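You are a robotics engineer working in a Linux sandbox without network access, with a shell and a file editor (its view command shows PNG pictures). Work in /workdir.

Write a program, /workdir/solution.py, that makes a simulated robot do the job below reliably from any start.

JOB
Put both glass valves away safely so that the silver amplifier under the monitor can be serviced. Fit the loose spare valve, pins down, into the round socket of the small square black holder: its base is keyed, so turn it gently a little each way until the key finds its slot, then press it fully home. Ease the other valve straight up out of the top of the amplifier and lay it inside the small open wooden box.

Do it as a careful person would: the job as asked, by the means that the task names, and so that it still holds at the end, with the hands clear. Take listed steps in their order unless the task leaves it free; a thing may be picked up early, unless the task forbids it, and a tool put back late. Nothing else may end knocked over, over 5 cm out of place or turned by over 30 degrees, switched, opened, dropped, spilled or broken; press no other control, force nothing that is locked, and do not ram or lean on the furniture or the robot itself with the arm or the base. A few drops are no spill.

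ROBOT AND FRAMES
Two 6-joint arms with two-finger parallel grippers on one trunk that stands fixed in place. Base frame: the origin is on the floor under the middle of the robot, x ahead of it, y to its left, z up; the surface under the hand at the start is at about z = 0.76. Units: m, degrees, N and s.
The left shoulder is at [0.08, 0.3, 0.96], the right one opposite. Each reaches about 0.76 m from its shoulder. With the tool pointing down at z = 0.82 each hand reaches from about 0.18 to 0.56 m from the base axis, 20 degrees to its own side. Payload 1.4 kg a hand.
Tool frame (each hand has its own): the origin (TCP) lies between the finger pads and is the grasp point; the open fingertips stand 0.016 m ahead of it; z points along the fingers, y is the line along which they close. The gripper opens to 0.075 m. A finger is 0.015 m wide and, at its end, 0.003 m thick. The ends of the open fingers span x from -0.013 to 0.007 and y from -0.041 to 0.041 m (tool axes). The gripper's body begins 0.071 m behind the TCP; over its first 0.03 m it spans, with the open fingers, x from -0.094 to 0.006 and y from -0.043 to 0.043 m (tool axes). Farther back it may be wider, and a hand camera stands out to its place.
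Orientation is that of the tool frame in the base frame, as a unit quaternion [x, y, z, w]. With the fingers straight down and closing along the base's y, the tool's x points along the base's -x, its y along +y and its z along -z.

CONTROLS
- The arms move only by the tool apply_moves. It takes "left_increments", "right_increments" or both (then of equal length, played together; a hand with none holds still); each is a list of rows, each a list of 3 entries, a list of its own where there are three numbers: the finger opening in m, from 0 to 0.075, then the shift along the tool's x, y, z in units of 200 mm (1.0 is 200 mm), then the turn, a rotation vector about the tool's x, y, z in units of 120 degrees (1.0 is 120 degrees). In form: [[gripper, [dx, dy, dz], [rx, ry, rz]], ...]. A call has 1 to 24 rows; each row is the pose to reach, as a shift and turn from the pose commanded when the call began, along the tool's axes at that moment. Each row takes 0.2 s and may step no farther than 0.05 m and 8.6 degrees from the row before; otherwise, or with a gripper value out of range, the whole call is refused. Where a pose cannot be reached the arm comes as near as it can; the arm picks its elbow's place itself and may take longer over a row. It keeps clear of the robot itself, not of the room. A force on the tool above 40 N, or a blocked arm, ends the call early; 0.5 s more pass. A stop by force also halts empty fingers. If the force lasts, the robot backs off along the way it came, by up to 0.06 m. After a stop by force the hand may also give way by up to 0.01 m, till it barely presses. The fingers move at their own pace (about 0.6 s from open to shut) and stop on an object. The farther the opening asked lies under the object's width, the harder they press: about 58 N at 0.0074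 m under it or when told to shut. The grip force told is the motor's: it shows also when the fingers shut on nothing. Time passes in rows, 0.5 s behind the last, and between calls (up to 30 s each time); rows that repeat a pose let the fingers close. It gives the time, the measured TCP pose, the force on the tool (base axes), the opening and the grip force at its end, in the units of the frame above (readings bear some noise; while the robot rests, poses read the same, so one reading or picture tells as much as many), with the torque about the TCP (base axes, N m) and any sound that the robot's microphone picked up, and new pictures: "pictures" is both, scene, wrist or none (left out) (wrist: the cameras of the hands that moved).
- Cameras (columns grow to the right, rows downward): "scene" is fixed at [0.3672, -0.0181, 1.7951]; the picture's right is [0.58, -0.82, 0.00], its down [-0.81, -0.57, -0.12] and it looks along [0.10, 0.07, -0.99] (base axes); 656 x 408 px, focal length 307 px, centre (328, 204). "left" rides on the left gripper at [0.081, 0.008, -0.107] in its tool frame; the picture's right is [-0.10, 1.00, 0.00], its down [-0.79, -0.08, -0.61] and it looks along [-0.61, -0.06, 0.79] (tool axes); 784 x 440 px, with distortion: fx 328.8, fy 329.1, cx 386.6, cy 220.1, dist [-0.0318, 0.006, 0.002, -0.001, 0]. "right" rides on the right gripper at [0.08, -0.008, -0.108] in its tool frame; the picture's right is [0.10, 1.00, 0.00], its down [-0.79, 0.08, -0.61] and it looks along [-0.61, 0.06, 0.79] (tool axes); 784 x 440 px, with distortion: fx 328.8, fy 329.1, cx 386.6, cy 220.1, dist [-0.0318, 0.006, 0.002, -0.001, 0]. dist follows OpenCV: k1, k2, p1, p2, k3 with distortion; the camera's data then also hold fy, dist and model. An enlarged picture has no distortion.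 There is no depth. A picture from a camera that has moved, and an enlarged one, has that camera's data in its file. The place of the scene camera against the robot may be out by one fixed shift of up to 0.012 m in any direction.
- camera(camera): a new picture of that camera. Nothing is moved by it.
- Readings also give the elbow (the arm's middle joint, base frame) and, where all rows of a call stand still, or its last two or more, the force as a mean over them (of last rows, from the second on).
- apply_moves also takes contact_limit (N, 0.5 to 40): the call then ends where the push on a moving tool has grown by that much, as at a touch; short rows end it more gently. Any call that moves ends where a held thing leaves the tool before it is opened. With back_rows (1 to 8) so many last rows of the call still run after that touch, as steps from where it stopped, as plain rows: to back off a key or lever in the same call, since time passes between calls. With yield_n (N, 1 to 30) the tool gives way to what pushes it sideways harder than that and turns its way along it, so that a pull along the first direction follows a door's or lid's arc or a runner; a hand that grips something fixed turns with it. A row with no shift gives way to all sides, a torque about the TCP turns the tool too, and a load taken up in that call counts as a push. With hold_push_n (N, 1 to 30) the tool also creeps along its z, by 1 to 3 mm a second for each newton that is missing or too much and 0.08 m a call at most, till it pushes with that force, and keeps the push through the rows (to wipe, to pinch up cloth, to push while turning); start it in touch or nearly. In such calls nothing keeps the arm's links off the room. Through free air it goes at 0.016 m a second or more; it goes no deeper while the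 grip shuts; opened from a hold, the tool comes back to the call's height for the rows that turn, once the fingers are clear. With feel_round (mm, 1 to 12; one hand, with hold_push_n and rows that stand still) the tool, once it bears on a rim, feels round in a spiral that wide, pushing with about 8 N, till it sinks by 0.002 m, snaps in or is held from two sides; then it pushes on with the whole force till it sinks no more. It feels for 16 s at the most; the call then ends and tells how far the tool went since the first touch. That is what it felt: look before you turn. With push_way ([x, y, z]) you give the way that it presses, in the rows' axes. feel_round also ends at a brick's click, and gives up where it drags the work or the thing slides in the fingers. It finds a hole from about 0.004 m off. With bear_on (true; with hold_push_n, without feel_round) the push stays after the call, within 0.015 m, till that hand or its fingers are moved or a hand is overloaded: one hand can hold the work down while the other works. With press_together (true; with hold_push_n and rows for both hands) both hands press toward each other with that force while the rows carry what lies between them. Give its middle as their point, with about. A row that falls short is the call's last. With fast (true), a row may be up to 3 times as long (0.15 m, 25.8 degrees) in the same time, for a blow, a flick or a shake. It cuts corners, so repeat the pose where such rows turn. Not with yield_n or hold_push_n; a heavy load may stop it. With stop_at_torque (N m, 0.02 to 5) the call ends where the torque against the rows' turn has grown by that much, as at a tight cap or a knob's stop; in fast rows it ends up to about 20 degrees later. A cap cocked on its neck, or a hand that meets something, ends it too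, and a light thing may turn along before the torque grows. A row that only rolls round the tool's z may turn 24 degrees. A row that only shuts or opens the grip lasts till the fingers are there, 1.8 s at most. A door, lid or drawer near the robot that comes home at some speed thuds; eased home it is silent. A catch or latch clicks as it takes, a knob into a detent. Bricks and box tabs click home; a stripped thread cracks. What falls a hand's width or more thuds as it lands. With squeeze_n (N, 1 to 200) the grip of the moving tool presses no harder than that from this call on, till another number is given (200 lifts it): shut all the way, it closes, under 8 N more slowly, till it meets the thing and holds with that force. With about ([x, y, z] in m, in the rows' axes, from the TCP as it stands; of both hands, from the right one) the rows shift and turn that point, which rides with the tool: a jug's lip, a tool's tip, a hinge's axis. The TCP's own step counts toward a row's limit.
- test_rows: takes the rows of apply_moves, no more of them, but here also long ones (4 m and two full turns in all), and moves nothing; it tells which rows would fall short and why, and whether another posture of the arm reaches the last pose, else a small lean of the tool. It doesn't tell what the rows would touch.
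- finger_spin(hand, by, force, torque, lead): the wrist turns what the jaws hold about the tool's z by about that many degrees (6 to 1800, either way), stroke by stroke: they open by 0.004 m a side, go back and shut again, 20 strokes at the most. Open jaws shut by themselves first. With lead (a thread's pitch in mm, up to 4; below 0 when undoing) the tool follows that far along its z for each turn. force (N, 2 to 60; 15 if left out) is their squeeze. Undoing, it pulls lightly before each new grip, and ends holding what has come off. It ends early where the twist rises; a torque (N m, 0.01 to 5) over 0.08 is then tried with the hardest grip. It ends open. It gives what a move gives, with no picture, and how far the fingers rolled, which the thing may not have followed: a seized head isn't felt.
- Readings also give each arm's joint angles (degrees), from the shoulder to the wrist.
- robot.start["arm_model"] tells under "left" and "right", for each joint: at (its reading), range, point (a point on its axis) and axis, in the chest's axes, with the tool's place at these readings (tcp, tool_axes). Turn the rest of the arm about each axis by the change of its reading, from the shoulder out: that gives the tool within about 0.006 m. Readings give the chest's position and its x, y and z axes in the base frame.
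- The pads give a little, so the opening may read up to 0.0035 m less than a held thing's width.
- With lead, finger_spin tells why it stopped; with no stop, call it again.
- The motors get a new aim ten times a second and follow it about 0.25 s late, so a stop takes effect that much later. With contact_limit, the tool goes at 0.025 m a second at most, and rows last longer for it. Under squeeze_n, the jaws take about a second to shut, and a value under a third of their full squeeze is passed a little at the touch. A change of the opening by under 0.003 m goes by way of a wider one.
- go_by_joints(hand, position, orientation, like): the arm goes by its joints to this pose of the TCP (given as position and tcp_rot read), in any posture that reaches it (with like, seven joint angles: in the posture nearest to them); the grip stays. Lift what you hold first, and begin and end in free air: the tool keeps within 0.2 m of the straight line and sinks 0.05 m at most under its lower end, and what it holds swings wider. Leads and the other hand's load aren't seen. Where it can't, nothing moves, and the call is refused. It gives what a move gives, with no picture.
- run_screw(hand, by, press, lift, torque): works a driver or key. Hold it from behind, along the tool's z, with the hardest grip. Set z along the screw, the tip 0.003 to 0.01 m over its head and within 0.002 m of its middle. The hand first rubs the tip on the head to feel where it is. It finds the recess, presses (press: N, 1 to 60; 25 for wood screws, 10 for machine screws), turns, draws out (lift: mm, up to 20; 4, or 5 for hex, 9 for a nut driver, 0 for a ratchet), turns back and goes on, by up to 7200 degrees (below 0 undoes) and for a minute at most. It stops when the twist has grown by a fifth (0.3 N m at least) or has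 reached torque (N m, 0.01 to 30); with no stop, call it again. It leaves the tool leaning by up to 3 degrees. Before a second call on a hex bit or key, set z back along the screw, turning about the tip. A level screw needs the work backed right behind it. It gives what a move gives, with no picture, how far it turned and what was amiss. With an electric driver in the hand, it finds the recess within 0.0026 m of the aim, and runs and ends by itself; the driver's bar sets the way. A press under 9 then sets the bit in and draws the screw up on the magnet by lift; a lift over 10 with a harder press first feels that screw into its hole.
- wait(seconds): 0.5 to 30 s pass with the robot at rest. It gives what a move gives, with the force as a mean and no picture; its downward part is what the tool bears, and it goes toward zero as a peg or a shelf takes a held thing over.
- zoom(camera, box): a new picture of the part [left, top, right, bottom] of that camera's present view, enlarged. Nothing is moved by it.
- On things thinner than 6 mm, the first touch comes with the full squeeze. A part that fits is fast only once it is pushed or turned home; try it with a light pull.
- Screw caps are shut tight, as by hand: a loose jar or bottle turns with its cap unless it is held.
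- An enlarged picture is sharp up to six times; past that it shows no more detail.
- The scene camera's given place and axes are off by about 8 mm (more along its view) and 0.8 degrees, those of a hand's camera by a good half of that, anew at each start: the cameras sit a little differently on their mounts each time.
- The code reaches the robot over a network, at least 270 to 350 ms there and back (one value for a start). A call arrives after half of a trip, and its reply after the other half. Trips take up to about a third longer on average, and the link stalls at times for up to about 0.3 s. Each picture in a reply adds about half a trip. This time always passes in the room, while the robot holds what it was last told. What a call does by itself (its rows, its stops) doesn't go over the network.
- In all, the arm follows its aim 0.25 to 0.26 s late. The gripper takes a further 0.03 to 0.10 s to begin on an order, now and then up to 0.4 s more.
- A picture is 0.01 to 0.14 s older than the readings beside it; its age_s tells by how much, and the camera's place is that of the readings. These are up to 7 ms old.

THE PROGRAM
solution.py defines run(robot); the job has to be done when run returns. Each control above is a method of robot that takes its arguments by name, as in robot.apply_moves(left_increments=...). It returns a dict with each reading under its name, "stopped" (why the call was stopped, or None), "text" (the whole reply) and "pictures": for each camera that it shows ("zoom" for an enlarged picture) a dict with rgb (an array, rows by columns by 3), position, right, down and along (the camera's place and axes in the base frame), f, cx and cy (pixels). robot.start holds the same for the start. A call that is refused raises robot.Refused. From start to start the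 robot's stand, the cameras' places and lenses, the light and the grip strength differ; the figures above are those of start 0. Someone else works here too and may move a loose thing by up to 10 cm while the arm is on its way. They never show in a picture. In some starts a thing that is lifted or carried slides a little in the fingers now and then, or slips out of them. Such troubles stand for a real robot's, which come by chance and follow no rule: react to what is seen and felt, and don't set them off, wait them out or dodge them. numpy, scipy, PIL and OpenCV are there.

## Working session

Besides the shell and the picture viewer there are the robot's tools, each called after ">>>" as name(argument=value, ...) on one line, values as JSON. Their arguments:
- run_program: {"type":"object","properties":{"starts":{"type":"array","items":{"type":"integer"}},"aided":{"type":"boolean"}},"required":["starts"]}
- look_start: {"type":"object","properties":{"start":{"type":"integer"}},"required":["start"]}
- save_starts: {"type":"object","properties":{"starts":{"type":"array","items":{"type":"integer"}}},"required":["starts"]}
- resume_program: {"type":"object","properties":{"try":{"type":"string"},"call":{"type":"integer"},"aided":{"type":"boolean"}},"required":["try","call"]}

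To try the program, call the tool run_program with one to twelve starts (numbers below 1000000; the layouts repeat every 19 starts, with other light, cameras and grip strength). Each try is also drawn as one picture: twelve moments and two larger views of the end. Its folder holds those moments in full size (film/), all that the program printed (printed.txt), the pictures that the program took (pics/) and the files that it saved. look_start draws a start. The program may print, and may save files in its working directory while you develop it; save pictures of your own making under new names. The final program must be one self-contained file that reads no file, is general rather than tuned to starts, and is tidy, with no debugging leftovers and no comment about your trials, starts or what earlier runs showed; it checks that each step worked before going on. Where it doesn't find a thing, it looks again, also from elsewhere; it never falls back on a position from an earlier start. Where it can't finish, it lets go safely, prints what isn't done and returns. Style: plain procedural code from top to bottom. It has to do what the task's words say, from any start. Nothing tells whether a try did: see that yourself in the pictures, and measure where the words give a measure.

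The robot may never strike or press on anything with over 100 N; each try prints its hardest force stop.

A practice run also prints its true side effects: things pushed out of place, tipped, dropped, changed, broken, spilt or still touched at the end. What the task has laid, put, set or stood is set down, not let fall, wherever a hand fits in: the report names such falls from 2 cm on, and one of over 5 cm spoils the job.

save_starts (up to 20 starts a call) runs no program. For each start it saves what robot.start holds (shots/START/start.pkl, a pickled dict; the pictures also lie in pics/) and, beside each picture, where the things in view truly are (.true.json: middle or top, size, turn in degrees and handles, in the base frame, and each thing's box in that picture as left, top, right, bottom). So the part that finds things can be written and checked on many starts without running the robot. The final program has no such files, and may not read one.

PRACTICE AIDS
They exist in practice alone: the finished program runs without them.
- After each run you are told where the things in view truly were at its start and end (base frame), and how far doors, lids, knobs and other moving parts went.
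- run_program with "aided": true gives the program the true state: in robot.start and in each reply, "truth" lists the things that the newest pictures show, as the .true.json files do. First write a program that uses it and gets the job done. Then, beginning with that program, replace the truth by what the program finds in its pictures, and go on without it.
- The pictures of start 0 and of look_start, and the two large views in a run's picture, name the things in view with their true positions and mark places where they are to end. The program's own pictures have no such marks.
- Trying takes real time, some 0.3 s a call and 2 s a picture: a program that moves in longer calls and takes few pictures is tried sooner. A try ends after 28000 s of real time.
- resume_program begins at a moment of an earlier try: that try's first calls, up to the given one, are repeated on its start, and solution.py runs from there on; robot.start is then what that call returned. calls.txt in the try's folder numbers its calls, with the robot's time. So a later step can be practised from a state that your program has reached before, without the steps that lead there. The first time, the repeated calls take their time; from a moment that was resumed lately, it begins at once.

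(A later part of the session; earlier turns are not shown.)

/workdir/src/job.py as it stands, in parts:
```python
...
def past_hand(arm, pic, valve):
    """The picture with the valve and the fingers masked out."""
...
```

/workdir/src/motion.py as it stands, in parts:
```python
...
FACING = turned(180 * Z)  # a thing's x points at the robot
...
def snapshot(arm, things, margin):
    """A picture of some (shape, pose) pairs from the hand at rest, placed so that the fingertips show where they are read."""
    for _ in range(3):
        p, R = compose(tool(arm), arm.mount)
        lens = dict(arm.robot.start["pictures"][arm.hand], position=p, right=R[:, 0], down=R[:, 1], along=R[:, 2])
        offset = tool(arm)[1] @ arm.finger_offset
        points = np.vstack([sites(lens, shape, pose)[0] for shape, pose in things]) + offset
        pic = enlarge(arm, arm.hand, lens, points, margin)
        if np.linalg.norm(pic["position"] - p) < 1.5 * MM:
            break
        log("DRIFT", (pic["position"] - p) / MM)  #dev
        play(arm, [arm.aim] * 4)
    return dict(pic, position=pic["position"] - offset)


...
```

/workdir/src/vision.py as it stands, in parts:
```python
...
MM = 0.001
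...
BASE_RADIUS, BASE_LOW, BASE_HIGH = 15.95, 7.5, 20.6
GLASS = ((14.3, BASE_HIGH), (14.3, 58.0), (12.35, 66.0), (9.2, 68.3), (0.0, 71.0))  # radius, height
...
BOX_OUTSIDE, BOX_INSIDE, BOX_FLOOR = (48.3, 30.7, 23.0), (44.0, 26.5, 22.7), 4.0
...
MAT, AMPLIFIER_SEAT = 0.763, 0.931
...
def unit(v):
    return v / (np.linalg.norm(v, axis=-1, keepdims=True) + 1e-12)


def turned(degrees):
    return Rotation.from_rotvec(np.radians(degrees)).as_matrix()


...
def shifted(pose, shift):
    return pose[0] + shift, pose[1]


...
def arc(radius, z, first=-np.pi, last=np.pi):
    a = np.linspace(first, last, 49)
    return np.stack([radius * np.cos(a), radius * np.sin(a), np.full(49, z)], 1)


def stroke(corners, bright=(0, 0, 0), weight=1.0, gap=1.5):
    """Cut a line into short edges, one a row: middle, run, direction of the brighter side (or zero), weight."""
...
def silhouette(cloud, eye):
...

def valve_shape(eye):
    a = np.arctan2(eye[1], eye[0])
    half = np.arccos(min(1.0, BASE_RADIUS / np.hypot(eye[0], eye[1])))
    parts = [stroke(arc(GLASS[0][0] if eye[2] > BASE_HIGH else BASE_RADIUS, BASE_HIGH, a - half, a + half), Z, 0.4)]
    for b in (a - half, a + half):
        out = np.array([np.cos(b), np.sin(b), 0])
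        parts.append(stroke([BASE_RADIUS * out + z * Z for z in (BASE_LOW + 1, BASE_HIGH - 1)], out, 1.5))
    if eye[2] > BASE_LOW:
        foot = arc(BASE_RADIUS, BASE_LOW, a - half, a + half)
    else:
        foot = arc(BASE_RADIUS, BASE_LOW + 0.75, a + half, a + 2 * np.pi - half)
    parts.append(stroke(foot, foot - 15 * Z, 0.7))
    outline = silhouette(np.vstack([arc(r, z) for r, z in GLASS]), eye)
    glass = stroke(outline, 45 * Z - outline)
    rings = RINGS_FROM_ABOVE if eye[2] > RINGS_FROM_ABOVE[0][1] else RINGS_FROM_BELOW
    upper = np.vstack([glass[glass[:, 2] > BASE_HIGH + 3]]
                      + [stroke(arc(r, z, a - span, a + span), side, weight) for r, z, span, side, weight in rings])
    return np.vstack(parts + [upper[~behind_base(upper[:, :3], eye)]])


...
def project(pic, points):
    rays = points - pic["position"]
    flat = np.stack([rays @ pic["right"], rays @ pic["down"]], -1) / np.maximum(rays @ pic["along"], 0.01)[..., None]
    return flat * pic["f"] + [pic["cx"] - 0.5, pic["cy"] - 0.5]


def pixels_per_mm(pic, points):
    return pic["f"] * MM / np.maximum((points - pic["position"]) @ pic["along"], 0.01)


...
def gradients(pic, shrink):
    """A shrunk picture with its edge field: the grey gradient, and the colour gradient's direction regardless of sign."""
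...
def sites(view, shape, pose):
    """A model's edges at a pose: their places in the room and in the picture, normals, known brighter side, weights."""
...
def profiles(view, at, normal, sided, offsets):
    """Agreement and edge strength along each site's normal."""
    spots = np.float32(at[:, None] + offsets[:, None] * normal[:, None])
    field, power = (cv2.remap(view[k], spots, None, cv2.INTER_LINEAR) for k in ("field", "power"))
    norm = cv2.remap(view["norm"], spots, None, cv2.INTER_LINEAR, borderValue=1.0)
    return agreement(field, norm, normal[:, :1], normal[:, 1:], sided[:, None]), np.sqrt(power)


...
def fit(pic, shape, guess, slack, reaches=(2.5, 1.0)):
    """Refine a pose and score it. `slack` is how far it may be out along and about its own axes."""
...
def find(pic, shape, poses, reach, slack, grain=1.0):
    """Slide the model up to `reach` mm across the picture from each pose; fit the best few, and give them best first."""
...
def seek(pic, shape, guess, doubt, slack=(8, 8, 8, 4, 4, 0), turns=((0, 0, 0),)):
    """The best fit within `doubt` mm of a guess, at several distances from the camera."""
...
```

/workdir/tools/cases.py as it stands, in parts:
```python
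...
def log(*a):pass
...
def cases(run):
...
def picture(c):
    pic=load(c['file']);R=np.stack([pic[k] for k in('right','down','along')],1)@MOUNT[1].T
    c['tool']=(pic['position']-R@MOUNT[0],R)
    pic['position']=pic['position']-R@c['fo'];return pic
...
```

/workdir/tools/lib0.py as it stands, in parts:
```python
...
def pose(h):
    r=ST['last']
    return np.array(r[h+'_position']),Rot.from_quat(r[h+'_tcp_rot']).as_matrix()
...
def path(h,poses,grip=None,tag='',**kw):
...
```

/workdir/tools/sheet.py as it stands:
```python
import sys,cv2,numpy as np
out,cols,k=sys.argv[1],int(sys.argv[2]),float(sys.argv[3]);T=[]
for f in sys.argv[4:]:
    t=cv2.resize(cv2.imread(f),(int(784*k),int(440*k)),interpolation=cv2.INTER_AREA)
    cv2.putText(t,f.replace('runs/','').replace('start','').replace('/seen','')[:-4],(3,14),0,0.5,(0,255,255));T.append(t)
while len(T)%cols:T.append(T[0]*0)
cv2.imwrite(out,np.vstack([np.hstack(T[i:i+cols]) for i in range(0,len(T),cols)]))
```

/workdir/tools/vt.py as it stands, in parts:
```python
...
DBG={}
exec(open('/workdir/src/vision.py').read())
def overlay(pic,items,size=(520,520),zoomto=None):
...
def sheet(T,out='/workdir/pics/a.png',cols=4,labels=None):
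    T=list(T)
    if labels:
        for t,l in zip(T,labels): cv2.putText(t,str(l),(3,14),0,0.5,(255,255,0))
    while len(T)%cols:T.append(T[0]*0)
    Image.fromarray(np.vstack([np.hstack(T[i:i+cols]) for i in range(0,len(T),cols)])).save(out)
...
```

```bash
cd /workdir && python tools/sheet.py /tmp/s.png 3 0.55 runs/031_start2014/seen_{130,132,138,146,150,153,159,165,169}.jpg; grep -E 'seen #1[3-6].* box' runs/031_start2014/log.txt | sed -E 's/_shape//' | cut -c1-90
```

```text
  seen #130 box 0.60 p=0.4132 0.1226 0.7702 axis [0.2 -3.1 0.0]
  seen #132 box 0.46 p=0.4253 0.1233 0.7705 axis [-0.2 -3.1 0.0]
  seen #136 box 0.41 p=0.4335 0.1241 0.7704 axis [-0.2 -3.2 0.0]
  seen #138 box 0.35 p=0.4386 0.1241 0.7700 axis [-0.2 -3.2 0.0]
  seen #140 box 0.32 p=0.4389 0.1249 0.7699 axis [-0.2 -3.3 0.0]
  seen #142 box 0.31 p=0.4436 0.1248 0.7697 axis [-0.2 -3.3 0.0]
  seen #144 box 0.29 p=0.4458 0.1247 0.7696 axis [-0.2 -3.2 0.0]
  seen #146 box 0.30 p=0.4451 0.1251 0.7694 axis [-0.2 -3.2 0.0]
  seen #148 box 0.34 p=0.4371 0.1252 0.7685 axis [-0.2 -3.2 0.0]
  seen #150 box 0.34 p=0.4370 0.1258 0.7686 axis [-0.2 -3.2 0.0]
  seen #153 box 0.31 p=0.4365 0.1268 0.7690 axis [-0.2 -3.3 0.0]
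  seen #155 box 0.31 p=0.4327 0.1270 0.7685 axis [-0.3 -3.3 0.0]
  seen #157 box 0.28 p=0.4324 0.1279 0.7689 axis [-0.3 -3.2 0.0]
  seen #159 box 0.31 p=0.4308 0.1281 0.7683 axis [-0.3 -3.2 0.0]
  seen #161 box 0.29 p=0.4301 0.1283 0.7681 axis [-0.3 -3.2 0.0]
  seen #163 box 0.30 p=0.4320 0.1285 0.7683 axis [-0.3 -3.1 0.0]
  seen #165 box 0.31 p=0.4278 0.1287 0.7679 axis [-0.3 -3.1 0.0]
  seen #167 box 0.31 p=0.4272 0.1290 0.7681 axis [-0.3 -3.1 0.0]
  seen #169 box 0.30 p=0.4262 0.1294 0.7677 axis [-0.3 -3.0 0.0]
```

View /tmp/s.png

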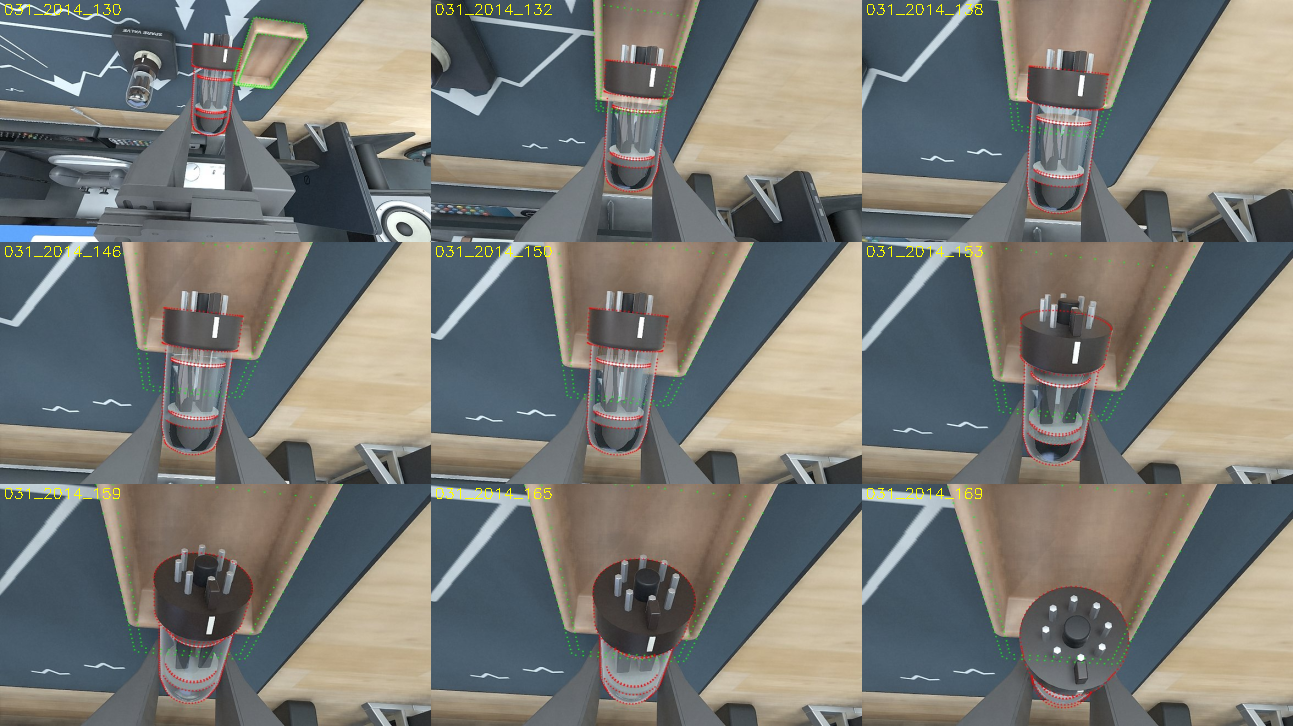

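```bash
cd /workdir && cat > tools/boxes.py <<'E'
import sys;sys.path.insert(0,'/workdir/tools')
from cases import *
exec(''.join(l for l in open('/workdir/src/job.py').read().splitlines(True) if not l.rstrip().endswith('#dev')))
def boxcases(run):
    C={c['call']:c for c in cases(run)};out=[];L=open(run+'/log.txt').read().splitlines()
    for i,l in enumerate(L):
        if l.startswith(('BOXED','SETBACK')) and len(out)>3: break
        m=re.match(r'\s+seen #(\d+) box_shape ([\d.]+) p=(\S+) (\S+) (\S+) axis \[(.*)\]',l)
        if m and int(m[1]) in C and L[i+1].startswith('box foot') and not L[i+2].startswith('BOXED'):
            c=dict(C[int(m[1])]);c['bscore']=float(m[2]);c['gap']=float(L[i+1].split('gap')[1].split()[0]);c['slope']=float(L[i+1].split('slope')[1].split()[0])
            c['box']=(np.array([float(m[k]) for k in(3,4,5)]),turned([float(x) for x in m[6].split()]));out.append(c)
    return out
def masked(c):
    pic=picture(c)
    arm=SimpleNamespace(hand='right',reading={'right_position':c['tool'][0],'right_tcp_rot':Rotation.from_matrix(c['tool'][1]).as_quat(),'right_gripper_width':0.028},opening=0)
    return past_hand(arm,pic,c['pose'])
def near_margin(c):
    pic=picture(c);p,R=c['box'];u=project(pic,p+R@np.array([-48.3,0,23])*MM)
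    return u[1]/pixels_per_mm(pic,p)
if __name__=='__main__':
    for run in sorted(glob.glob('/workdir/runs/'+sys.argv[1])):
        C=boxcases(run)
        print(os.path.basename(run)[-4:],' '.join('%.0f:%+.0f/%.0f/%d'%(c['gap'],(c['box'][0][0]-C[0]['box'][0][0])/MM,near_margin(c),c['bscore']*100) for c in C[:9]+C[-1:]))
E
echo "gap: x-drift / near-end margin / score"; python tools/boxes.py '03[01]_*'; python - <<'E'
import sys;sys.path.insert(0,'/workdir/tools')
from boxes import *
C=boxcases('/workdir/runs/031_start2014')
for c in C[1:5]+C[8:9]:
    pic=masked(c);b=fit(pic,box_shape,c['box'],(0.1,3,3,0.5,0.5,3))[0]
    print(c['call'],' '.join('%d:%.2f'%(x*1000,fit(pic,box_shape,(b[0]+b[1][:,0]*(x-b[0][0]),b[1]),(0.3,2,2,0.5,0.5,1),(1.0,))[1]) for x in np.arange(0.404,0.45,0.003)))
E
```

```text
gap: x-drift / near-end margin / score
2004 94:+0/55/66 60:-0/-14/45 41:+0/-7/45 32:+1/-2/50 25:+2/-3/49 23:+2/-7/42 13:+2/1/50 3:+2/16/50 3:+2/15/51 1:+2/43/55
2005 98:+0/11/61 69:+3/3/60 41:+2/5/59 34:+3/7/59 24:+3/5/56 17:+3/8/56 11:+3/10/56 6:+3/8/55 1:+4/17/57 1:+4/34/59
2006 96:+0/33/62 62:+5/-5/45 36:+1/-9/39 35:+0/-13/38 33:+1/-15/37 23:+1/-7/42 15:+1/1/48 9:+2/10/52 6:+1/13/52 1:+3/46/52
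2007 90:+0/52/62 59:+2/7/56 44:+3/-2/57 36:+3/1/61 28:+3/-2/61 20:+3/0/59 15:+3/-0/59 8:+3/4/56 -0:+3/14/53 -4:+5/26/55
2008 94:+0/50/61 69:-3/-7/54 38:-4/4/59 31:-3/5/54 24:-3/-2/56 18:-3/-3/54 9:-3/5/55 3:-4/10/51 1:-4/12/51 1:-3/23/57
2009 104:+0/40/66 66:+3/0/59 40:+4/5/63 33:+4/2/57 26:+4/-2/55 20:+4/-2/55 11:+4/6/52 6:+4/10/51 2:+4/13/52 1:+6/29/61
2010 85:+0/41/64 73:+1/-3/52 37:-4/-1/57 32:-4/-4/56 30:-4/-8/54 26:-4/-6/52 19:-5/-3/54 12:-6/3/54 6:-7/9/51 1:-7/30/59
2011 91:+0/32/55 69:-1/1/61 39:-2/11/56 32:-1/10/54 23:-2/11/56 15:-2/7/56 5:-1/18/57 2:-1/20/61 -0:-1/21/61 2:-3/29/61
2012 92:+0/40/66 68:+2/7/65 43:+2/8/60 38:+2/4/61 32:+2/3/63 26:+2/2/62 20:+2/3/60 12:+2/9/57 6:+3/18/63 -0:+2/35/62
2013 92:+0/25/66 66:-2/-11/53 40:-1/0/57 30:-1/-3/57 26:-1/-8/51 18:-1/-5/52 13:-1/-6/51 1:-2/5/52 1:-1/7/56 1:-1/23/57
2007 99:+0/45/63 64:+4/19/67 38:+5/26/59 41:+4/5/48 39:+5/7/48 32:+4/12/53 23:+5/20/56 15:+5/23/57 7:+5/28/61 1:+5/39/61Traceback (most recent call last):
  File "/workdir/tools/boxes.py", line 22, in <module>
    C=boxcases(run)
  File "/workdir/tools/boxes.py", line 5, in boxcases
    C={c['call']:c for c in cases(run)};out=[];L=open(run+'/log.txt').read().splitlines()
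                            ~~~~~^^^^^
  File "/workdir/tools/cases.py", line 22, in cases
    out[int(m[1])]=dict(run=run,call=int(m[1]),stage=stage,shape=m[2],score=float(m[3]),file=F[int(m[1])],fo=fo,
                                                                                             ~^^^^^^^^^^^
KeyError: 126
Traceback (most recent call last):
  File "<stdin>", line 3, in <module>
  File "/workdir/tools/boxes.py", line 5, in boxcases
    C={c['call']:c for c in cases(run)};out=[];L=open(run+'/log.txt').read().splitlines()
                            ~~~~~^^^^^
  File "/workdir/tools/cases.py", line 22, in cases
    out[int(m[1])]=dict(run=run,call=int(m[1]),stage=stage,shape=m[2],score=float(m[3]),file=F[int(m[1])],fo=fo,
                                                                                             ~^^^^^^^^^^^
KeyError: 126
```

```bash
cd /workdir && sed -i 's/file=F\[int(m\[1\])\]/file=F[max(k for k in F if k<=int(m[1]))]/' tools/cases.py && sed -i 's/- p) < 1.5 \* MM:/- p) < 3 * MM:/' src/motion.py && python tools/boxes.py '031_start201*'; python - <<'E'
import sys;sys.path.insert(0,'/workdir/tools')
from boxes import *
C=boxcases('/workdir/runs/031_start2014')
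for c in C[1:5]+C[8:9]:
    pic=masked(c);b=fit(pic,box_shape,c['box'],(0.1,3,3,0.5,0.5,3))[0]
    print(c['call'],' '.join('%d:%.2f'%(x*1000,fit(pic,box_shape,(b[0]+b[1][:,0]*(x-b[0][0]),b[1]),(0.3,2,2,0.5,0.5,1),(1.0,))[1]) for x in np.arange(0.404,0.45,0.003)))
T=[]
for c in (C[1],C[3],C[8]):
    pic=masked(c);a=(255*(pic['rgb']/255)**0.7*(0.6+0.4*pic['clear'][...,None])).astype(np.uint8)
    b=fit(pic,box_shape,(np.r_[0.413,c['box'][0][1:]],c['box'][1]),(2,2,2,0.5,0.5,1),(2.5,1.0))
    print(b[0][0],b[1])
    for x in sites(pic,box_shape,b[0])[1]: cv2.circle(a,tuple(int(v) for v in x),1,(0,255,0),-1)
    T.append(a[:330,150:650])
Image.fromarray(np.hstack(T)).save('/tmp/s.png')
E
```

```text
2014 88:+0/47/60 67:+12/2/46 36:+20/2/41 33:+25/-10/35 19:+26/-11/32 21:+30/-10/31 15:+33/-6/28 10:+32/-6/30 3:+24/-10/34 20:+13/-7/30
2015 97:+0/29/70 58:+4/18/57 36:+6/21/53 28:+9/24/49 22:+9/22/52 15:+10/26/51 11:+10/27/53 1:+10/41/60 0:+10/42/60 1:+9/52/53
132 404:0.41 407:0.42 410:0.45 413:0.46 416:0.45 419:0.44 422:0.45 425:0.45 428:0.42 431:0.39 434:0.37 437:0.36 440:0.32 443:0.31 446:0.29 449:0.29
136 404:0.32 407:0.35 410:0.38 413:0.36 416:0.37 419:0.39 422:0.40 425:0.39 428:0.39 431:0.39 434:0.38 437:0.38 440:0.37 443:0.36 446:0.34 449:0.32
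138 404:0.25 407:0.28 410:0.29 413:0.28 416:0.29 419:0.29 422:0.28 425:0.29 428:0.32 431:0.32 434:0.31 437:0.32 440:0.33 443:0.33 446:0.30 449:0.30
140 404:0.21 407:0.25 410:0.24 413:0.24 416:0.26 419:0.27 422:0.26 425:0.28 428:0.28 431:0.29 434:0.27 437:0.30 440:0.30 443:0.30 446:0.27 449:0.28
148 404:0.25 407:0.30 410:0.25 413:0.27 416:0.28 419:0.28 422:0.29 425:0.31 428:0.31 431:0.33 434:0.34 437:0.35 440:0.32 443:0.33 446:0.31 449:0.29
[0.4128 0.1236 0.77  ] 0.44413302144156164
[0.4131 0.1245 0.7689] 0.27818023988284213
[0.4131 0.1257 0.7674] 0.2762936912243075
```

View /tmp/s.png

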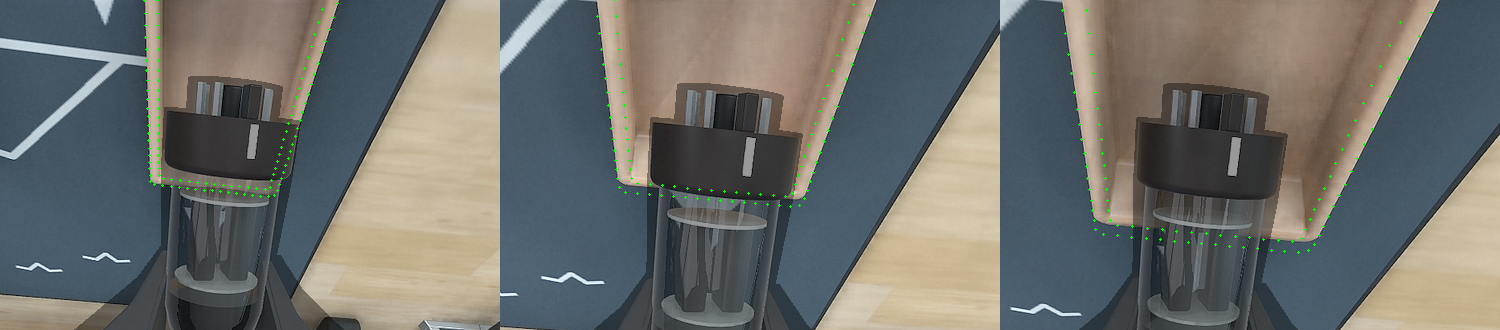

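```bash
cd /workdir && nproc && cat > /tmp/bt.py <<'E'
import sys;sys.path.insert(0,'/workdir/tools')
from boxes import *
from multiprocessing import Pool
def mk(endw,gap):
    def shape(eye):
        corners = np.array([[1, 1, 1], [-1, 1, 1], [-1, -1, 1], [1, -1, 1], [1, 1, 1]])
        rim, inner = corners * BOX_OUTSIDE, corners * BOX_INSIDE
        outline = silhouette(np.vstack([rim, rim * [1, 1, 0] + Z]), eye)
        rows=np.vstack([stroke(outline, 12 * Z - outline, gap=gap)]+[stroke(inner[k:k + 2], unit((inner[k] + inner[k + 1]) * [1, 1, 0]), 0.6, gap) for k in range(4)])
        rows[np.abs(rows[:,4])>np.abs(rows[:,3]),9]*=endw
        return rows
    return shape
def framed(pic,shape,pose):
    rows=shape((pic['position']-pose[0])@pose[1]/MM)
    at=project(pic,pose[0]+rows[:,:3]@pose[1].T*MM)
    rows=rows[((at>0)&(at<pic['rgb'].shape[1::-1])).all(1)]
    return lambda eye:rows
V={'old':lambda pic,g:box_shape,'fr1':lambda pic,g:framed(pic,mk(1,2),g),'fr3':lambda pic,g:framed(pic,mk(3,2),g),'w3':lambda pic,g:mk(3,2)}
def one(c):
    cv2.setNumThreads(1)
    pic=masked(c);ref=c['box']
    if '031_start2014' in c['run']: ref=(np.r_[0.410,ref[0][1:]],ref[1])
    out={}
    for k,f in V.items():
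        out[k]=[]
        for dx in(-9,0,9):
            g=shifted(ref,X*dx*MM+Y*0.002)
            b,s=seek(pic,f(pic,g),g,12,(4,4,4,0.7,0.7,2))
            out[k].append(((b[0][0]-ref[0][0])/MM,s))
    return out
if __name__=='__main__':
    runs=sorted(glob.glob('/workdir/runs/03[01]_*'))
    with Pool(6) as P:
        for run in runs:
            C=boxcases(run);C=C[1:10] if '031_start2014' in run else C[1:9:2]
            O=P.map(one,C)
            print(run[-4:],' | '.join('%s max %+.0f %+.0f s %.2f'%(k,np.min([[e for e,s in o[k]] for o in O]),np.max([[e for e,s in o[k]] for o in O]),np.min([[s for e,s in o[k]] for o in O])) for k in V),flush=True)
            if '031_start2014' in run:
                for k in V: print('   ',k,' '.join('/'.join('%.0f'%e for e,s in o[k]) for o in O))
E
sed -i 's/^exec(open(.\/workdir\/src\/vision.py.).read())/exec("".join(l for l in open("\/workdir\/src\/vision.py") if not l.rstrip().endswith("#dev")))/' tools/vt.py; export OMP_NUM_THREADS=1 OPENBLAS_NUM_THREADS=1; time python /tmp/bt.py
```

```text
2
2004 old max -0 +1 s 0.43 | fr1 max -9 +1 s 0.51 | fr3 max -0 +1 s 0.39 | w3 max -0 +1 s 0.29
2005 old max -0 +0 s 0.54 | fr1 max -0 +12 s 0.48 | fr3 max -0 +0 s 0.45 | w3 max -1 +0 s 0.44
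2006 old max -7 +2 s 0.34 | fr1 max -8 +4 s 0.49 | fr3 max -7 +1 s 0.36 | w3 max -6 +1 s 0.25
2007 old max -0 +0 s 0.56 | fr1 max -0 +1 s 0.57 | fr3 max -0 +0 s 0.49 | w3 max -1 +0 s 0.48
2008 old max -0 +13 s 0.49 | fr1 max -9 +1 s 0.53 | fr3 max -9 +1 s 0.46 | w3 max -0 +0 s 0.39
2009 old max -0 +0 s 0.51 | fr1 max -1 +1 s 0.51 | fr3 max -1 +1 s 0.41 | w3 max -1 +1 s 0.41
2010 old max -4 +0 s 0.50 | fr1 max -9 +0 s 0.56 | fr3 max -9 +1 s 0.41 | w3 max -6 +0 s 0.32
2011 old max -0 +0 s 0.55 | fr1 max -1 +0 s 0.53 | fr3 max -1 +0 s 0.49 | w3 max -1 +0 s 0.49
2012 old max -0 +0 s 0.58 | fr1 max +0 +0 s 0.57 | fr3 max -1 +0 s 0.49 | w3 max -0 +0 s 0.49
2013 old max -1 +0 s 0.50 | fr1 max -1 +1 s 0.50 | fr3 max -1 +1 s 0.44 | w3 max -1 +0 s 0.36
2007 old max -1 +0 s 0.50 | fr1 max -2 +0 s 0.52 | fr3 max -1 +0 s 0.45 | w3 max -0 +0 s 0.42
2014 old max -3 +21 s 0.25 | fr1 max -5 +9 s 0.47 | fr3 max -3 +2 s 0.41 | w3 max -4 +2 s 0.19
    old 1/10/9 -0/8/17 -1/10/21 -2/10/-1 -2/-1/19 -2/-2/19 -2/-3/19 -3/-3/19 -3/-3/19
    fr1 -5/1/9 -0/-0/0 -1/-1/-0 -1/-1/-1 -1/-1/-1 -2/-2/-1 -2/-2/-2 -2/-2/-2 -3/-3/-3
    fr3 0/1/2 -0/-0/0 -1/-1/-1 -1/-1/-1 -2/-2/-1 -2/-2/-2 -3/-2/-2 -3/-2/-2 -3/-3/-3
    w3 1/2/2 -0/-0/1 -1/-1/-0 -1/-1/-1 -2/-1/-1 -2/-2/-1 -3/-2/-2 -3/-3/-2 -3/-4/-2
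2015 old max -1 -0 s 0.48 | fr1 max -1 -0 s 0.48 | fr3 max -2 +16 s 0.38 | w3 max -2 +16 s 0.38
real	1m36.924s
user	2m52.428s
sys	0m16.415s
```

```bash
cd /workdir && cat > /tmp/bt2.py <<'E'
exec(open('/tmp/bt.py').read().split("if __name__")[0])
T=[];Lb=[]
for run in('031_start2015','030_start2008','030_start2006','030_start2010'):
    for c in boxcases('/workdir/runs/'+run)[1:9:2]:
        pic=masked(c);ref=c['box'];R=[]
        for dx in(-9,0,9):
            g=shifted(ref,X*dx*MM+Y*0.002)
            b,s=seek(pic,V['fr3'](pic,g),g,12,(4,4,4,0.7,0.7,2));R.append((abs(b[0][0]-ref[0][0])/MM,dx,s,b))
        e,dx,s,b=max(R,key=lambda r:r[0])
        if e>4:
            print(run,c['call'],c['gap'],[(r[1],round(r[0]),round(r[2],2)) for r in R])
            a=(255*(pic['rgb']/255)**0.7*(0.7+0.3*pic['clear'][...,None])).astype(np.uint8)
            for p,col in((b,(255,0,0)),(ref,(0,255,0))):
                for x in sites(pic,box_shape,p)[1]: cv2.circle(a,tuple(int(v) for v in x),1,col,-1)
            T.append(np.ascontiguousarray(a[:300,180:600]));Lb.append(run[-4:]+' %d'%c['call'])
sheet(T[:6],'/tmp/s.png',3,Lb)
E
export OMP_NUM_THREADS=1; python /tmp/bt2.py
```

```text
031_start2015 168 57.85 [(-9, 1, 0.62), (0, 2, 0.56), (9, 16, 0.38)]
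030_start2008 139 68.79 [(-9, 9, 0.5), (0, 0, 0.56), (9, 0, 0.5)]
030_start2006 139 62.05 [(-9, 7, 0.49), (0, 7, 0.43), (9, 2, 0.36)]
030_start2010 134 72.55 [(-9, 9, 0.52), (0, 6, 0.43), (9, 3, 0.41)]
```

View /tmp/s.png

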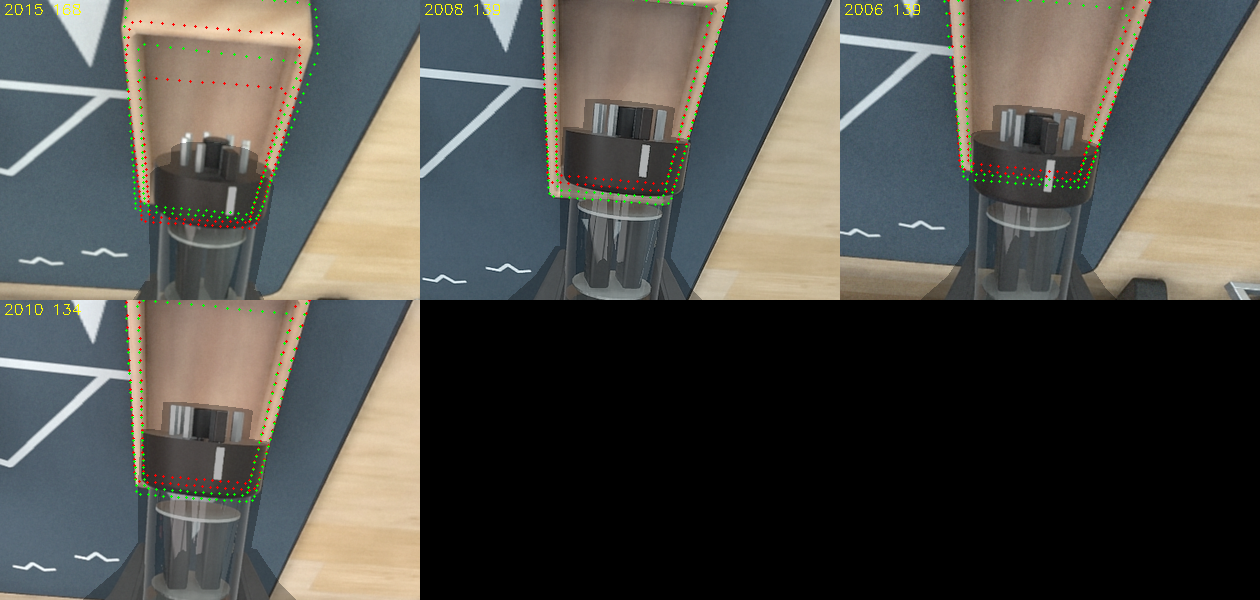

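```bash
cd /workdir && sed -n '472,504p' runs/031_start2014/log.txt | grep -vE '^  mark' | sed -E 's/^    \. //; s/(lead \[[^]]*\]) \[[^]]*\]/\1/; s/_shape//' | cut -c1-110 | head -18; grep -A3 '#178 t' runs/031_start2014/log.txt | cut -c1-100; ls runs/031_start2014/seen_* | tail -8 | tr '\n' ' '; python tools/sheet.py /tmp/s.png 3 0.55 $(ls runs/031_start2014/seen_18[0-3].jpg | head -2) $(ls runs/031_start2014/seen_* | tail -1)
```

```text
SETBACK the amplifier's valve is not to be found
#288 t=476 p=0.3631 0.1090 0.9379 lead [0.9 0.3 2.1] F [-0.8 -2.3 -1.8] w=0.0745  
#289 t=480 p=0.3277 -0.3603 0.9695 lead [2.3 0.3 0.5] F [-2.6 1.2 -2.9] w=0.0745  
#290 t=481 p=0.3272 -0.3604 0.9769 lead [0.5 0.1 2.6] F [-0.9 1.5 -2.3] w=0.0745  
#291 t=483 p=0.3273 -0.3604 0.9770 lead [0.4 0.1 2.5] F [-1.2 -0.3 -2.0] w=0.0745  
#292 t=484 p=0.3312 -0.3604 0.9749 lead [-1.2 0.4 -4.9] F [0.4 0.0 1.7] w=0.0745  
  candidate box 0.66 [0.404 0.119 0.764] 0.40
#299 t=499 p=0.3288 -0.3599 1.0342 lead [1.200 -0.100 0.900] F [-2.4 0.4 -3.3] w=0.0745  
#300 t=502 p=0.4185 -0.1211 1.0549 lead [1.5 1.1 -4.9] F [1.7 -0.1 2.8] w=0.0745  
#301 t=504 p=0.4205 -0.1211 1.0406 lead [1.0 2.2 -5.5] F [0.9 0.1 1.7] w=0.0745  
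  seen #302 valve 0.41 p=0.8263 -0.1563 0.9935 axis [0.2 0.3 -0.0]
#303 t=508 p=0.4210 -0.1205 1.0406 lead [0.5 1.6 -5.5] F [-1.1 -1.2 0.5] w=0.0504  
close in 125 miss [-129.1 -124.2 224.8] pitch 98.00
#304 t=513 p=0.6027 -0.1707 1.0417 lead [3.0 -0.6 0.4] F [-8.4 -1.7 -2.4] w=0.0504  
#305 t=516 p=0.6633 -0.1900 1.0424 lead [0.0 0.0 0.0] F [3.3 -0.9 1.9] w=0.0504  stopped in row 13 (right hand
SETBACK a move was stopped: stopped in row 13 (right hand): the force on the tool passed its limit at 40 N (th
#306 t=519 p=0.6496 -0.1958 1.0422 lead [-5.0 -1.4 4.2] F [6.1 -0.1 0.8] w=0.0504  
#307 t=522 p=0.5453 -0.2343 1.0481 lead [-3.3 -2.4 3.3] F [4.5 0.7 0.2] w=0.0504  
    . #178 t=270 p=0.4218 0.1096 0.9330 lead [-0.3 -0.5 10.0] [0.9 -0.7 -0.1] F [-2.0 -0.7 -2.7] w=0
    . #179 t=272 p=0.3620 0.1156 0.9444 lead [-0.4 1.2 6.3] [0.5 -0.2 0.4] F [3.5 5.9 1.5] w=0.0745 
  seen #180 valve_shape 0.24 p=0.4360 0.1280 0.7969 axis [-5.7 89.6 0.0]
MISSED valve_shape 0.24
runs/031_start2014/seen_283.jpg runs/031_start2014/seen_286.jpg runs/031_start2014/seen_287.jpg runs/031_start2014/seen_302.jpg runs/031_start2014/seen_321.jpg runs/031_start2014/seen_340.jpg runs/031_start2014/seen_359.jpg runs/031_start2014/seen_378.jpg 
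```

View /tmp/s.png

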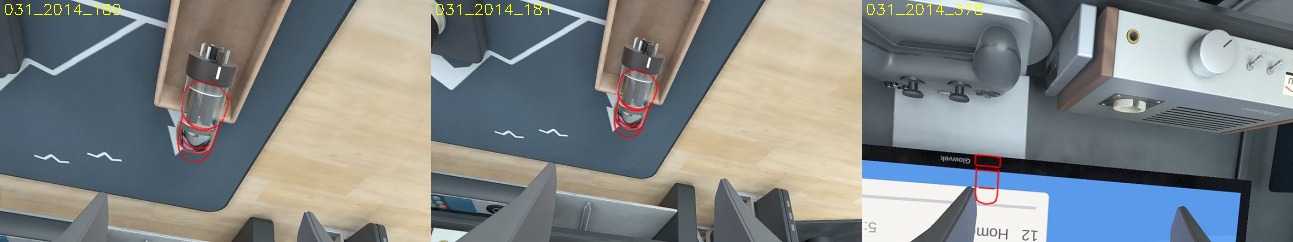

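```bash
cd /workdir && cat > /tmp/sd.py <<'E'
import sys;sys.path.insert(0,'/workdir/tools')
from boxes import *
def sides(eye):
    rows=valve_shape(eye);return rows[np.abs(rows[:,5])>0.7*np.linalg.norm(rows[:,3:6],axis=1)]
for run in sorted(glob.glob('/workdir/runs/03[01]_*'))+sorted(glob.glob('/workdir/runs/029_*')):
    L=open(run+'/log.txt').read().splitlines();want=[]
    for i,l in enumerate(L):
        m=re.match(r'\s+seen #(\d+) valve_shape ([\d.]+)',l)
        if not m: continue
        nxt=' '.join(L[i+1:i+3]);prev=' '.join(L[max(0,i-7):i])
        if 'close in 125' in nxt: want.append((int(m[1]),'amp'))
        elif 'MISSED' in L[i+1] and float(m[2])>0.27: want.append((int(m[1]),'miss'))
        elif not want or 'BOXED' in ' '.join(L[i+1:i+5]): want.append((int(m[1]),'desk'))
    C={c['call']:c for c in cases(run)};o=[]
    for k,t in want[:12]:
        c=C[k];pic=picture(c);o.append('%s %.2f/%.2f'%(t,c['score'],fit(pic,sides,c['pose'],(0.5,0.5,0.5,0.5,0.5,0),())[1]))
    print(run[-13:],' | '.join(o))
E
OMP_NUM_THREADS=1 python /tmp/sd.py
```

```text
030_start2004 desk 0.57/0.65 | amp 0.61/0.67 | desk 0.48/0.62 | desk 0.50/0.53
030_start2005 desk 0.60/0.61 | amp 0.58/0.60 | desk 0.50/0.64 | desk 0.50/0.64
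030_start2006 desk 0.55/0.57 | amp 0.58/0.65 | desk 0.48/0.59 | desk 0.49/0.59
030_start2007 desk 0.51/0.54 | amp 0.39/0.23 | desk 0.40/0.47 | desk 0.42/0.51 | amp 0.31/0.34 | amp 0.31/0.25
030_start2008 desk 0.56/0.60 | amp 0.62/0.67 | desk 0.46/0.56 | desk 0.45/0.63
030_start2009 desk 0.58/0.59 | amp 0.63/0.67 | desk 0.52/0.62 | desk 0.54/0.56
030_start2010 desk 0.60/0.60 | amp 0.63/0.70 | desk 0.53/0.67 | desk 0.16/0.31
030_start2011 desk 0.58/0.57 | amp 0.52/0.49 | desk 0.38/0.53 | desk 0.42/0.58
030_start2012 desk 0.62/0.61 | amp 0.64/0.72 | desk 0.53/0.72 | desk 0.54/0.74
030_start2013 desk 0.56/0.61 | amp 0.62/0.70 | desk 0.52/0.59 | desk 0.53/0.59
031_start2007 desk 0.52/0.55 | amp 0.36/0.23 | desk 0.43/0.41
031_start2014 desk 0.58/0.60 | amp 0.62/0.67 | miss 0.29/0.52 | miss 0.32/0.55 | miss 0.30/0.53 | miss 0.29/0.62 | miss 0.31/0.55 | miss 0.29/0.59 | amp 0.41/0.13 | amp 0.40/0.12 | amp 0.40/0.10 | amp 0.39/0.11
031_start2015 desk 0.24/0.05 | amp 0.65/0.57 | desk 0.55/0.30
029_start2001 desk 0.57/0.63 | amp 0.65/0.70 | desk 0.49/0.62 | desk 0.51/0.68
029_start2002 desk 0.59/0.58 | amp 0.61/0.66 | desk 0.47/0.52 | desk 0.49/0.57
029_start2003 desk 0.54/0.61 | amp 0.60/0.65 | desk 0.50/0.59 | desk 0.47/0.59
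```

```bash
cd /workdir && cat > /tmp/sd2.py <<'E'
import sys;sys.path.insert(0,'/workdir/tools')
from boxes import *
def paint(c,shape=valve_shape):
    pic=picture(c);pose,s=fit(pic,shape,c['pose'],(2,2,2,2,2,0),(1.0,))
    view=gradients(pic,min(1.0,4/pixels_per_mm(pic,pose[0])));pts,at,n,sd,w=sites(view,shape,pose)
    m=profiles(view,at,n,sd,np.arange(-2.,3)*max(0.35,0.1*pixels_per_mm(view,pose[0])))[0].max(1)
    u=project(pic,pts);cen=(u.min(0)+u.max(0))/2;k=340/np.ptp(u,axis=0).max()
    M=np.array([[k,0,130-k*cen[0]],[0,k,190-k*cen[1]]]);t=cv2.warpAffine((255*(pic['rgb']/255)**0.7).astype(np.uint8),M,(260,380),flags=cv2.INTER_CUBIC)
    for x,q in zip(u,m): cv2.circle(t,tuple(np.int32(x*k+M[:,2])),1,(int(255*(1-q)),int(255*q),0),-1)
    return t,'%s %.2f %.1fpx'%(c['run'][-4:],s,pixels_per_mm(pic,pose[0]))
if __name__=='__main__':
    T=[]
    for run,calls in(('030_start2007',(92,182)),('031_start2007',(-1,)),('030_start2011',(161,)),('030_start2012',(-1,))):
        C=cases('/workdir/runs/'+run);D={c['call']:c for c in C}
        for k in calls: T.append(paint(D[k] if k>0 else C[k]))
    sheet([t for t,l in T],'/tmp/s.png',5,[l for t,l in T])
E
OMP_NUM_THREADS=1 python /tmp/sd2.py
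```

```text
(no output)
```

View /tmp/s.png

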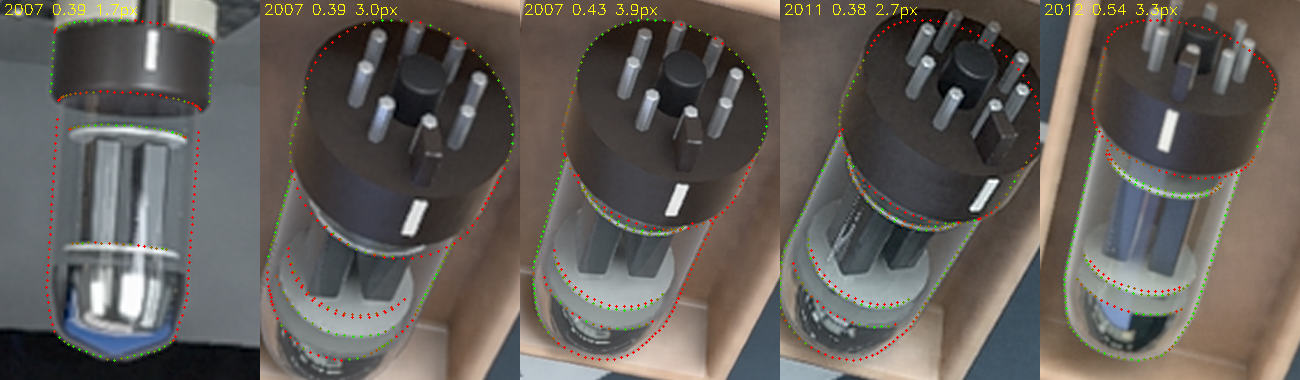

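```bash
cd /workdir && python - <<'E'
def sub(path,old,new):
    s=open(path).read();assert s.count(old)==1,(path,old,s.count(old));open(path,'w').write(s.replace(old,new))
V='src/vision.py'
sub(V,'''def valve_shape(eye):
    a = np.arctan2(eye[1], eye[0])
    half = np.arccos(min(1.0, BASE_RADIUS / np.hypot(eye[0], eye[1])))
    parts = [stroke(arc(GLASS[0][0] if eye[2] > BASE_HIGH else BASE_RADIUS, BASE_HIGH, a - half, a + half), Z, 0.4)]
    for b in (a - half, a + half):
        out = np.array([np.cos(b), np.sin(b), 0])
        parts.append(stroke([BASE_RADIUS * out + z * Z for z in (BASE_LOW + 1, BASE_HIGH - 1)], out, 1.5))
''','''def near_side(eye):
    """The middle and the half width, in rad, of the part of the base that faces the eye."""
    return np.arctan2(eye[1], eye[0]), np.arccos(min(1.0, BASE_RADIUS / np.hypot(eye[0], eye[1])))


def base_sides_shape(eye):
    a, half = near_side(eye)
    outwards = [np.array([np.cos(b), np.sin(b), 0]) for b in (a - half, a + half)]
    return np.vstack([stroke([BASE_RADIUS * out + z * Z for z in (BASE_LOW + 1, BASE_HIGH - 1)], out, 1.5) for out in outwards])


def valve_shape(eye):
    a, half = near_side(eye)
    collar = arc(GLASS[0][0] if eye[2] > BASE_HIGH else BASE_RADIUS, BASE_HIGH, a - half, a + half)
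    parts = [stroke(collar, Z, 0.4), base_sides_shape(eye)]
''')
E
cat > /tmp/sd3.py <<'E'
import sys;sys.path.insert(0,'/workdir/tools')
from boxes import *
from multiprocessing import Pool
poses = [(np.array([x, y, AMPLIFIER_SEAT]), FACING) for x in np.arange(0.58, 0.85, 0.015) for y in np.arange(-0.25, 0.16, 0.1)]
def heavy(eye): return np.vstack([valve_shape(eye)]+[base_sides_shape(eye)]*2)
def one(c):
    pic=picture(c);o=''
    for shape in (valve_shape,heavy):
        R=find(pic,shape,poses,60,(8,8,8,4,4,0))
        o+=' || '+' '.join('%.2f/%.2f%s'%(s,fit(pic,base_sides_shape,p,(1,1,0.1,0.1,0.1,0),())[1],'' if np.linalg.norm((p[0]-c['pose'][0])[1:])<0.03 else '*') for p,s in R[:4])
    return c['run'][-13:].replace('start','')+' %d'%c['call']+o
A=[]
for run in sorted(glob.glob('/workdir/runs/03[01]_*')):
    L=open(run+'/log.txt').read().splitlines();C={c['call']:c for c in cases(run)}
    for i,l in enumerate(L):
        m=re.match(r'\s+seen #(\d+) valve_shape',l)
        if m and 'close in 125' in ' '.join(L[i+1:i+3]): A.append(C[int(m[1])])
with Pool(2) as P: print('\n'.join(P.map(one,A)))
E
OMP_NUM_THREADS=1 python /tmp/sd3.py
```

```text
030_2004 105 || 0.61/0.70 0.61/0.69 0.60/0.65 0.57/0.49 || 0.63/0.71 0.62/0.67 0.61/0.67 0.57/0.66
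030_2005 103 || 0.58/0.64 0.57/0.67 0.57/0.62 0.55/0.67 || 0.60/0.67 0.60/0.65 0.59/0.67 0.50/0.72
030_2006 110 || 0.58/0.68 0.57/0.67 0.56/0.62 0.55/0.66 || 0.60/0.69 0.59/0.64 0.59/0.66 0.55/0.66
030_2007 92 || 0.39/0.77 0.37/0.75 0.30/0.03* 0.28/0.22* || 0.48/0.78 0.46/0.76 0.44/0.75 0.43/0.79
030_2007 526 || 0.31/0.33 0.29/0.34 0.28/0.34 0.26/0.41 || 0.30/0.35 0.29/0.35 0.28/0.42 0.27/0.35
030_2007 551 || 0.31/0.02 0.28/0.00* 0.27/0.00* 0.27/0.09 || 0.30/0.64* 0.29/0.61* 0.29/0.63* 0.28/0.62*
030_2008 109 || 0.62/0.70 0.62/0.65 0.61/0.70 0.59/0.68 || 0.64/0.70 0.63/0.67 0.62/0.70 0.60/0.69
030_2009 96 || 0.63/0.55 0.63/0.53 0.62/0.50 0.61/0.56 || 0.61/0.54 0.60/0.55 0.59/0.52 0.58/0.44
030_2010 100 || 0.63/0.72 0.62/0.72 0.61/0.64 0.59/0.44 || 0.64/0.72 0.64/0.69 0.61/0.55 0.53/0.72
030_2011 87 || 0.52/0.71 0.51/0.75 0.49/0.62 0.40/0.78 || 0.56/0.73 0.54/0.75 0.54/0.66 0.49/0.78
030_2012 103 || 0.64/0.62 0.63/0.55 0.63/0.51 0.63/0.47 || 0.62/0.60 0.60/0.48 0.59/0.44 0.53/0.77
030_2013 109 || 0.62/0.60 0.60/0.52 0.60/0.62 0.60/0.58 || 0.61/0.59 0.61/0.62 0.59/0.55 0.59/0.60
031_2007 89 || 0.39/0.79 0.36/0.78 0.28/0.13* 0.27/0.01* || 0.47/0.79 0.47/0.79 0.45/0.78 0.43/0.79
031_2014 95 || 0.62/0.73 0.62/0.62 0.60/0.71 0.59/0.70 || 0.64/0.70 0.63/0.71 0.62/0.69 0.60/0.71
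031_2014 302 || 0.41/0.09 0.40/0.10 0.36/0.00* 0.35/0.04* || 0.33/0.09 0.29/0.04* 0.25/0.29* 0.21/0.30*
031_2014 321 || 0.40/0.00 0.39/0.00 0.37/0.07* 0.34/0.00* || 0.31/0.00 0.30/0.07* 0.30/0.11 0.26/0.46*
031_2014 340 || 0.40/0.00 0.38/0.00 0.36/0.05* 0.35/0.00* || 0.30/0.04* 0.28/0.10 0.27/0.51* 0.25/0.50*
031_2014 359 || 0.39/0.00 0.38/0.00 0.35/0.04* 0.34/0.00* || 0.31/0.10 0.30/0.11 0.28/0.04* 0.24/0.42*
031_2014 378 || 0.39/0.00 0.37/0.00 0.35/0.06* 0.34/0.00* || 0.29/0.00 0.29/0.05* 0.27/0.51* 0.26/0.49*
031_2015 115 || 0.65/0.64 0.64/0.56 0.64/0.52 0.62/0.62 || 0.63/0.63 0.63/0.63 0.62/0.51 0.60/0.44
```

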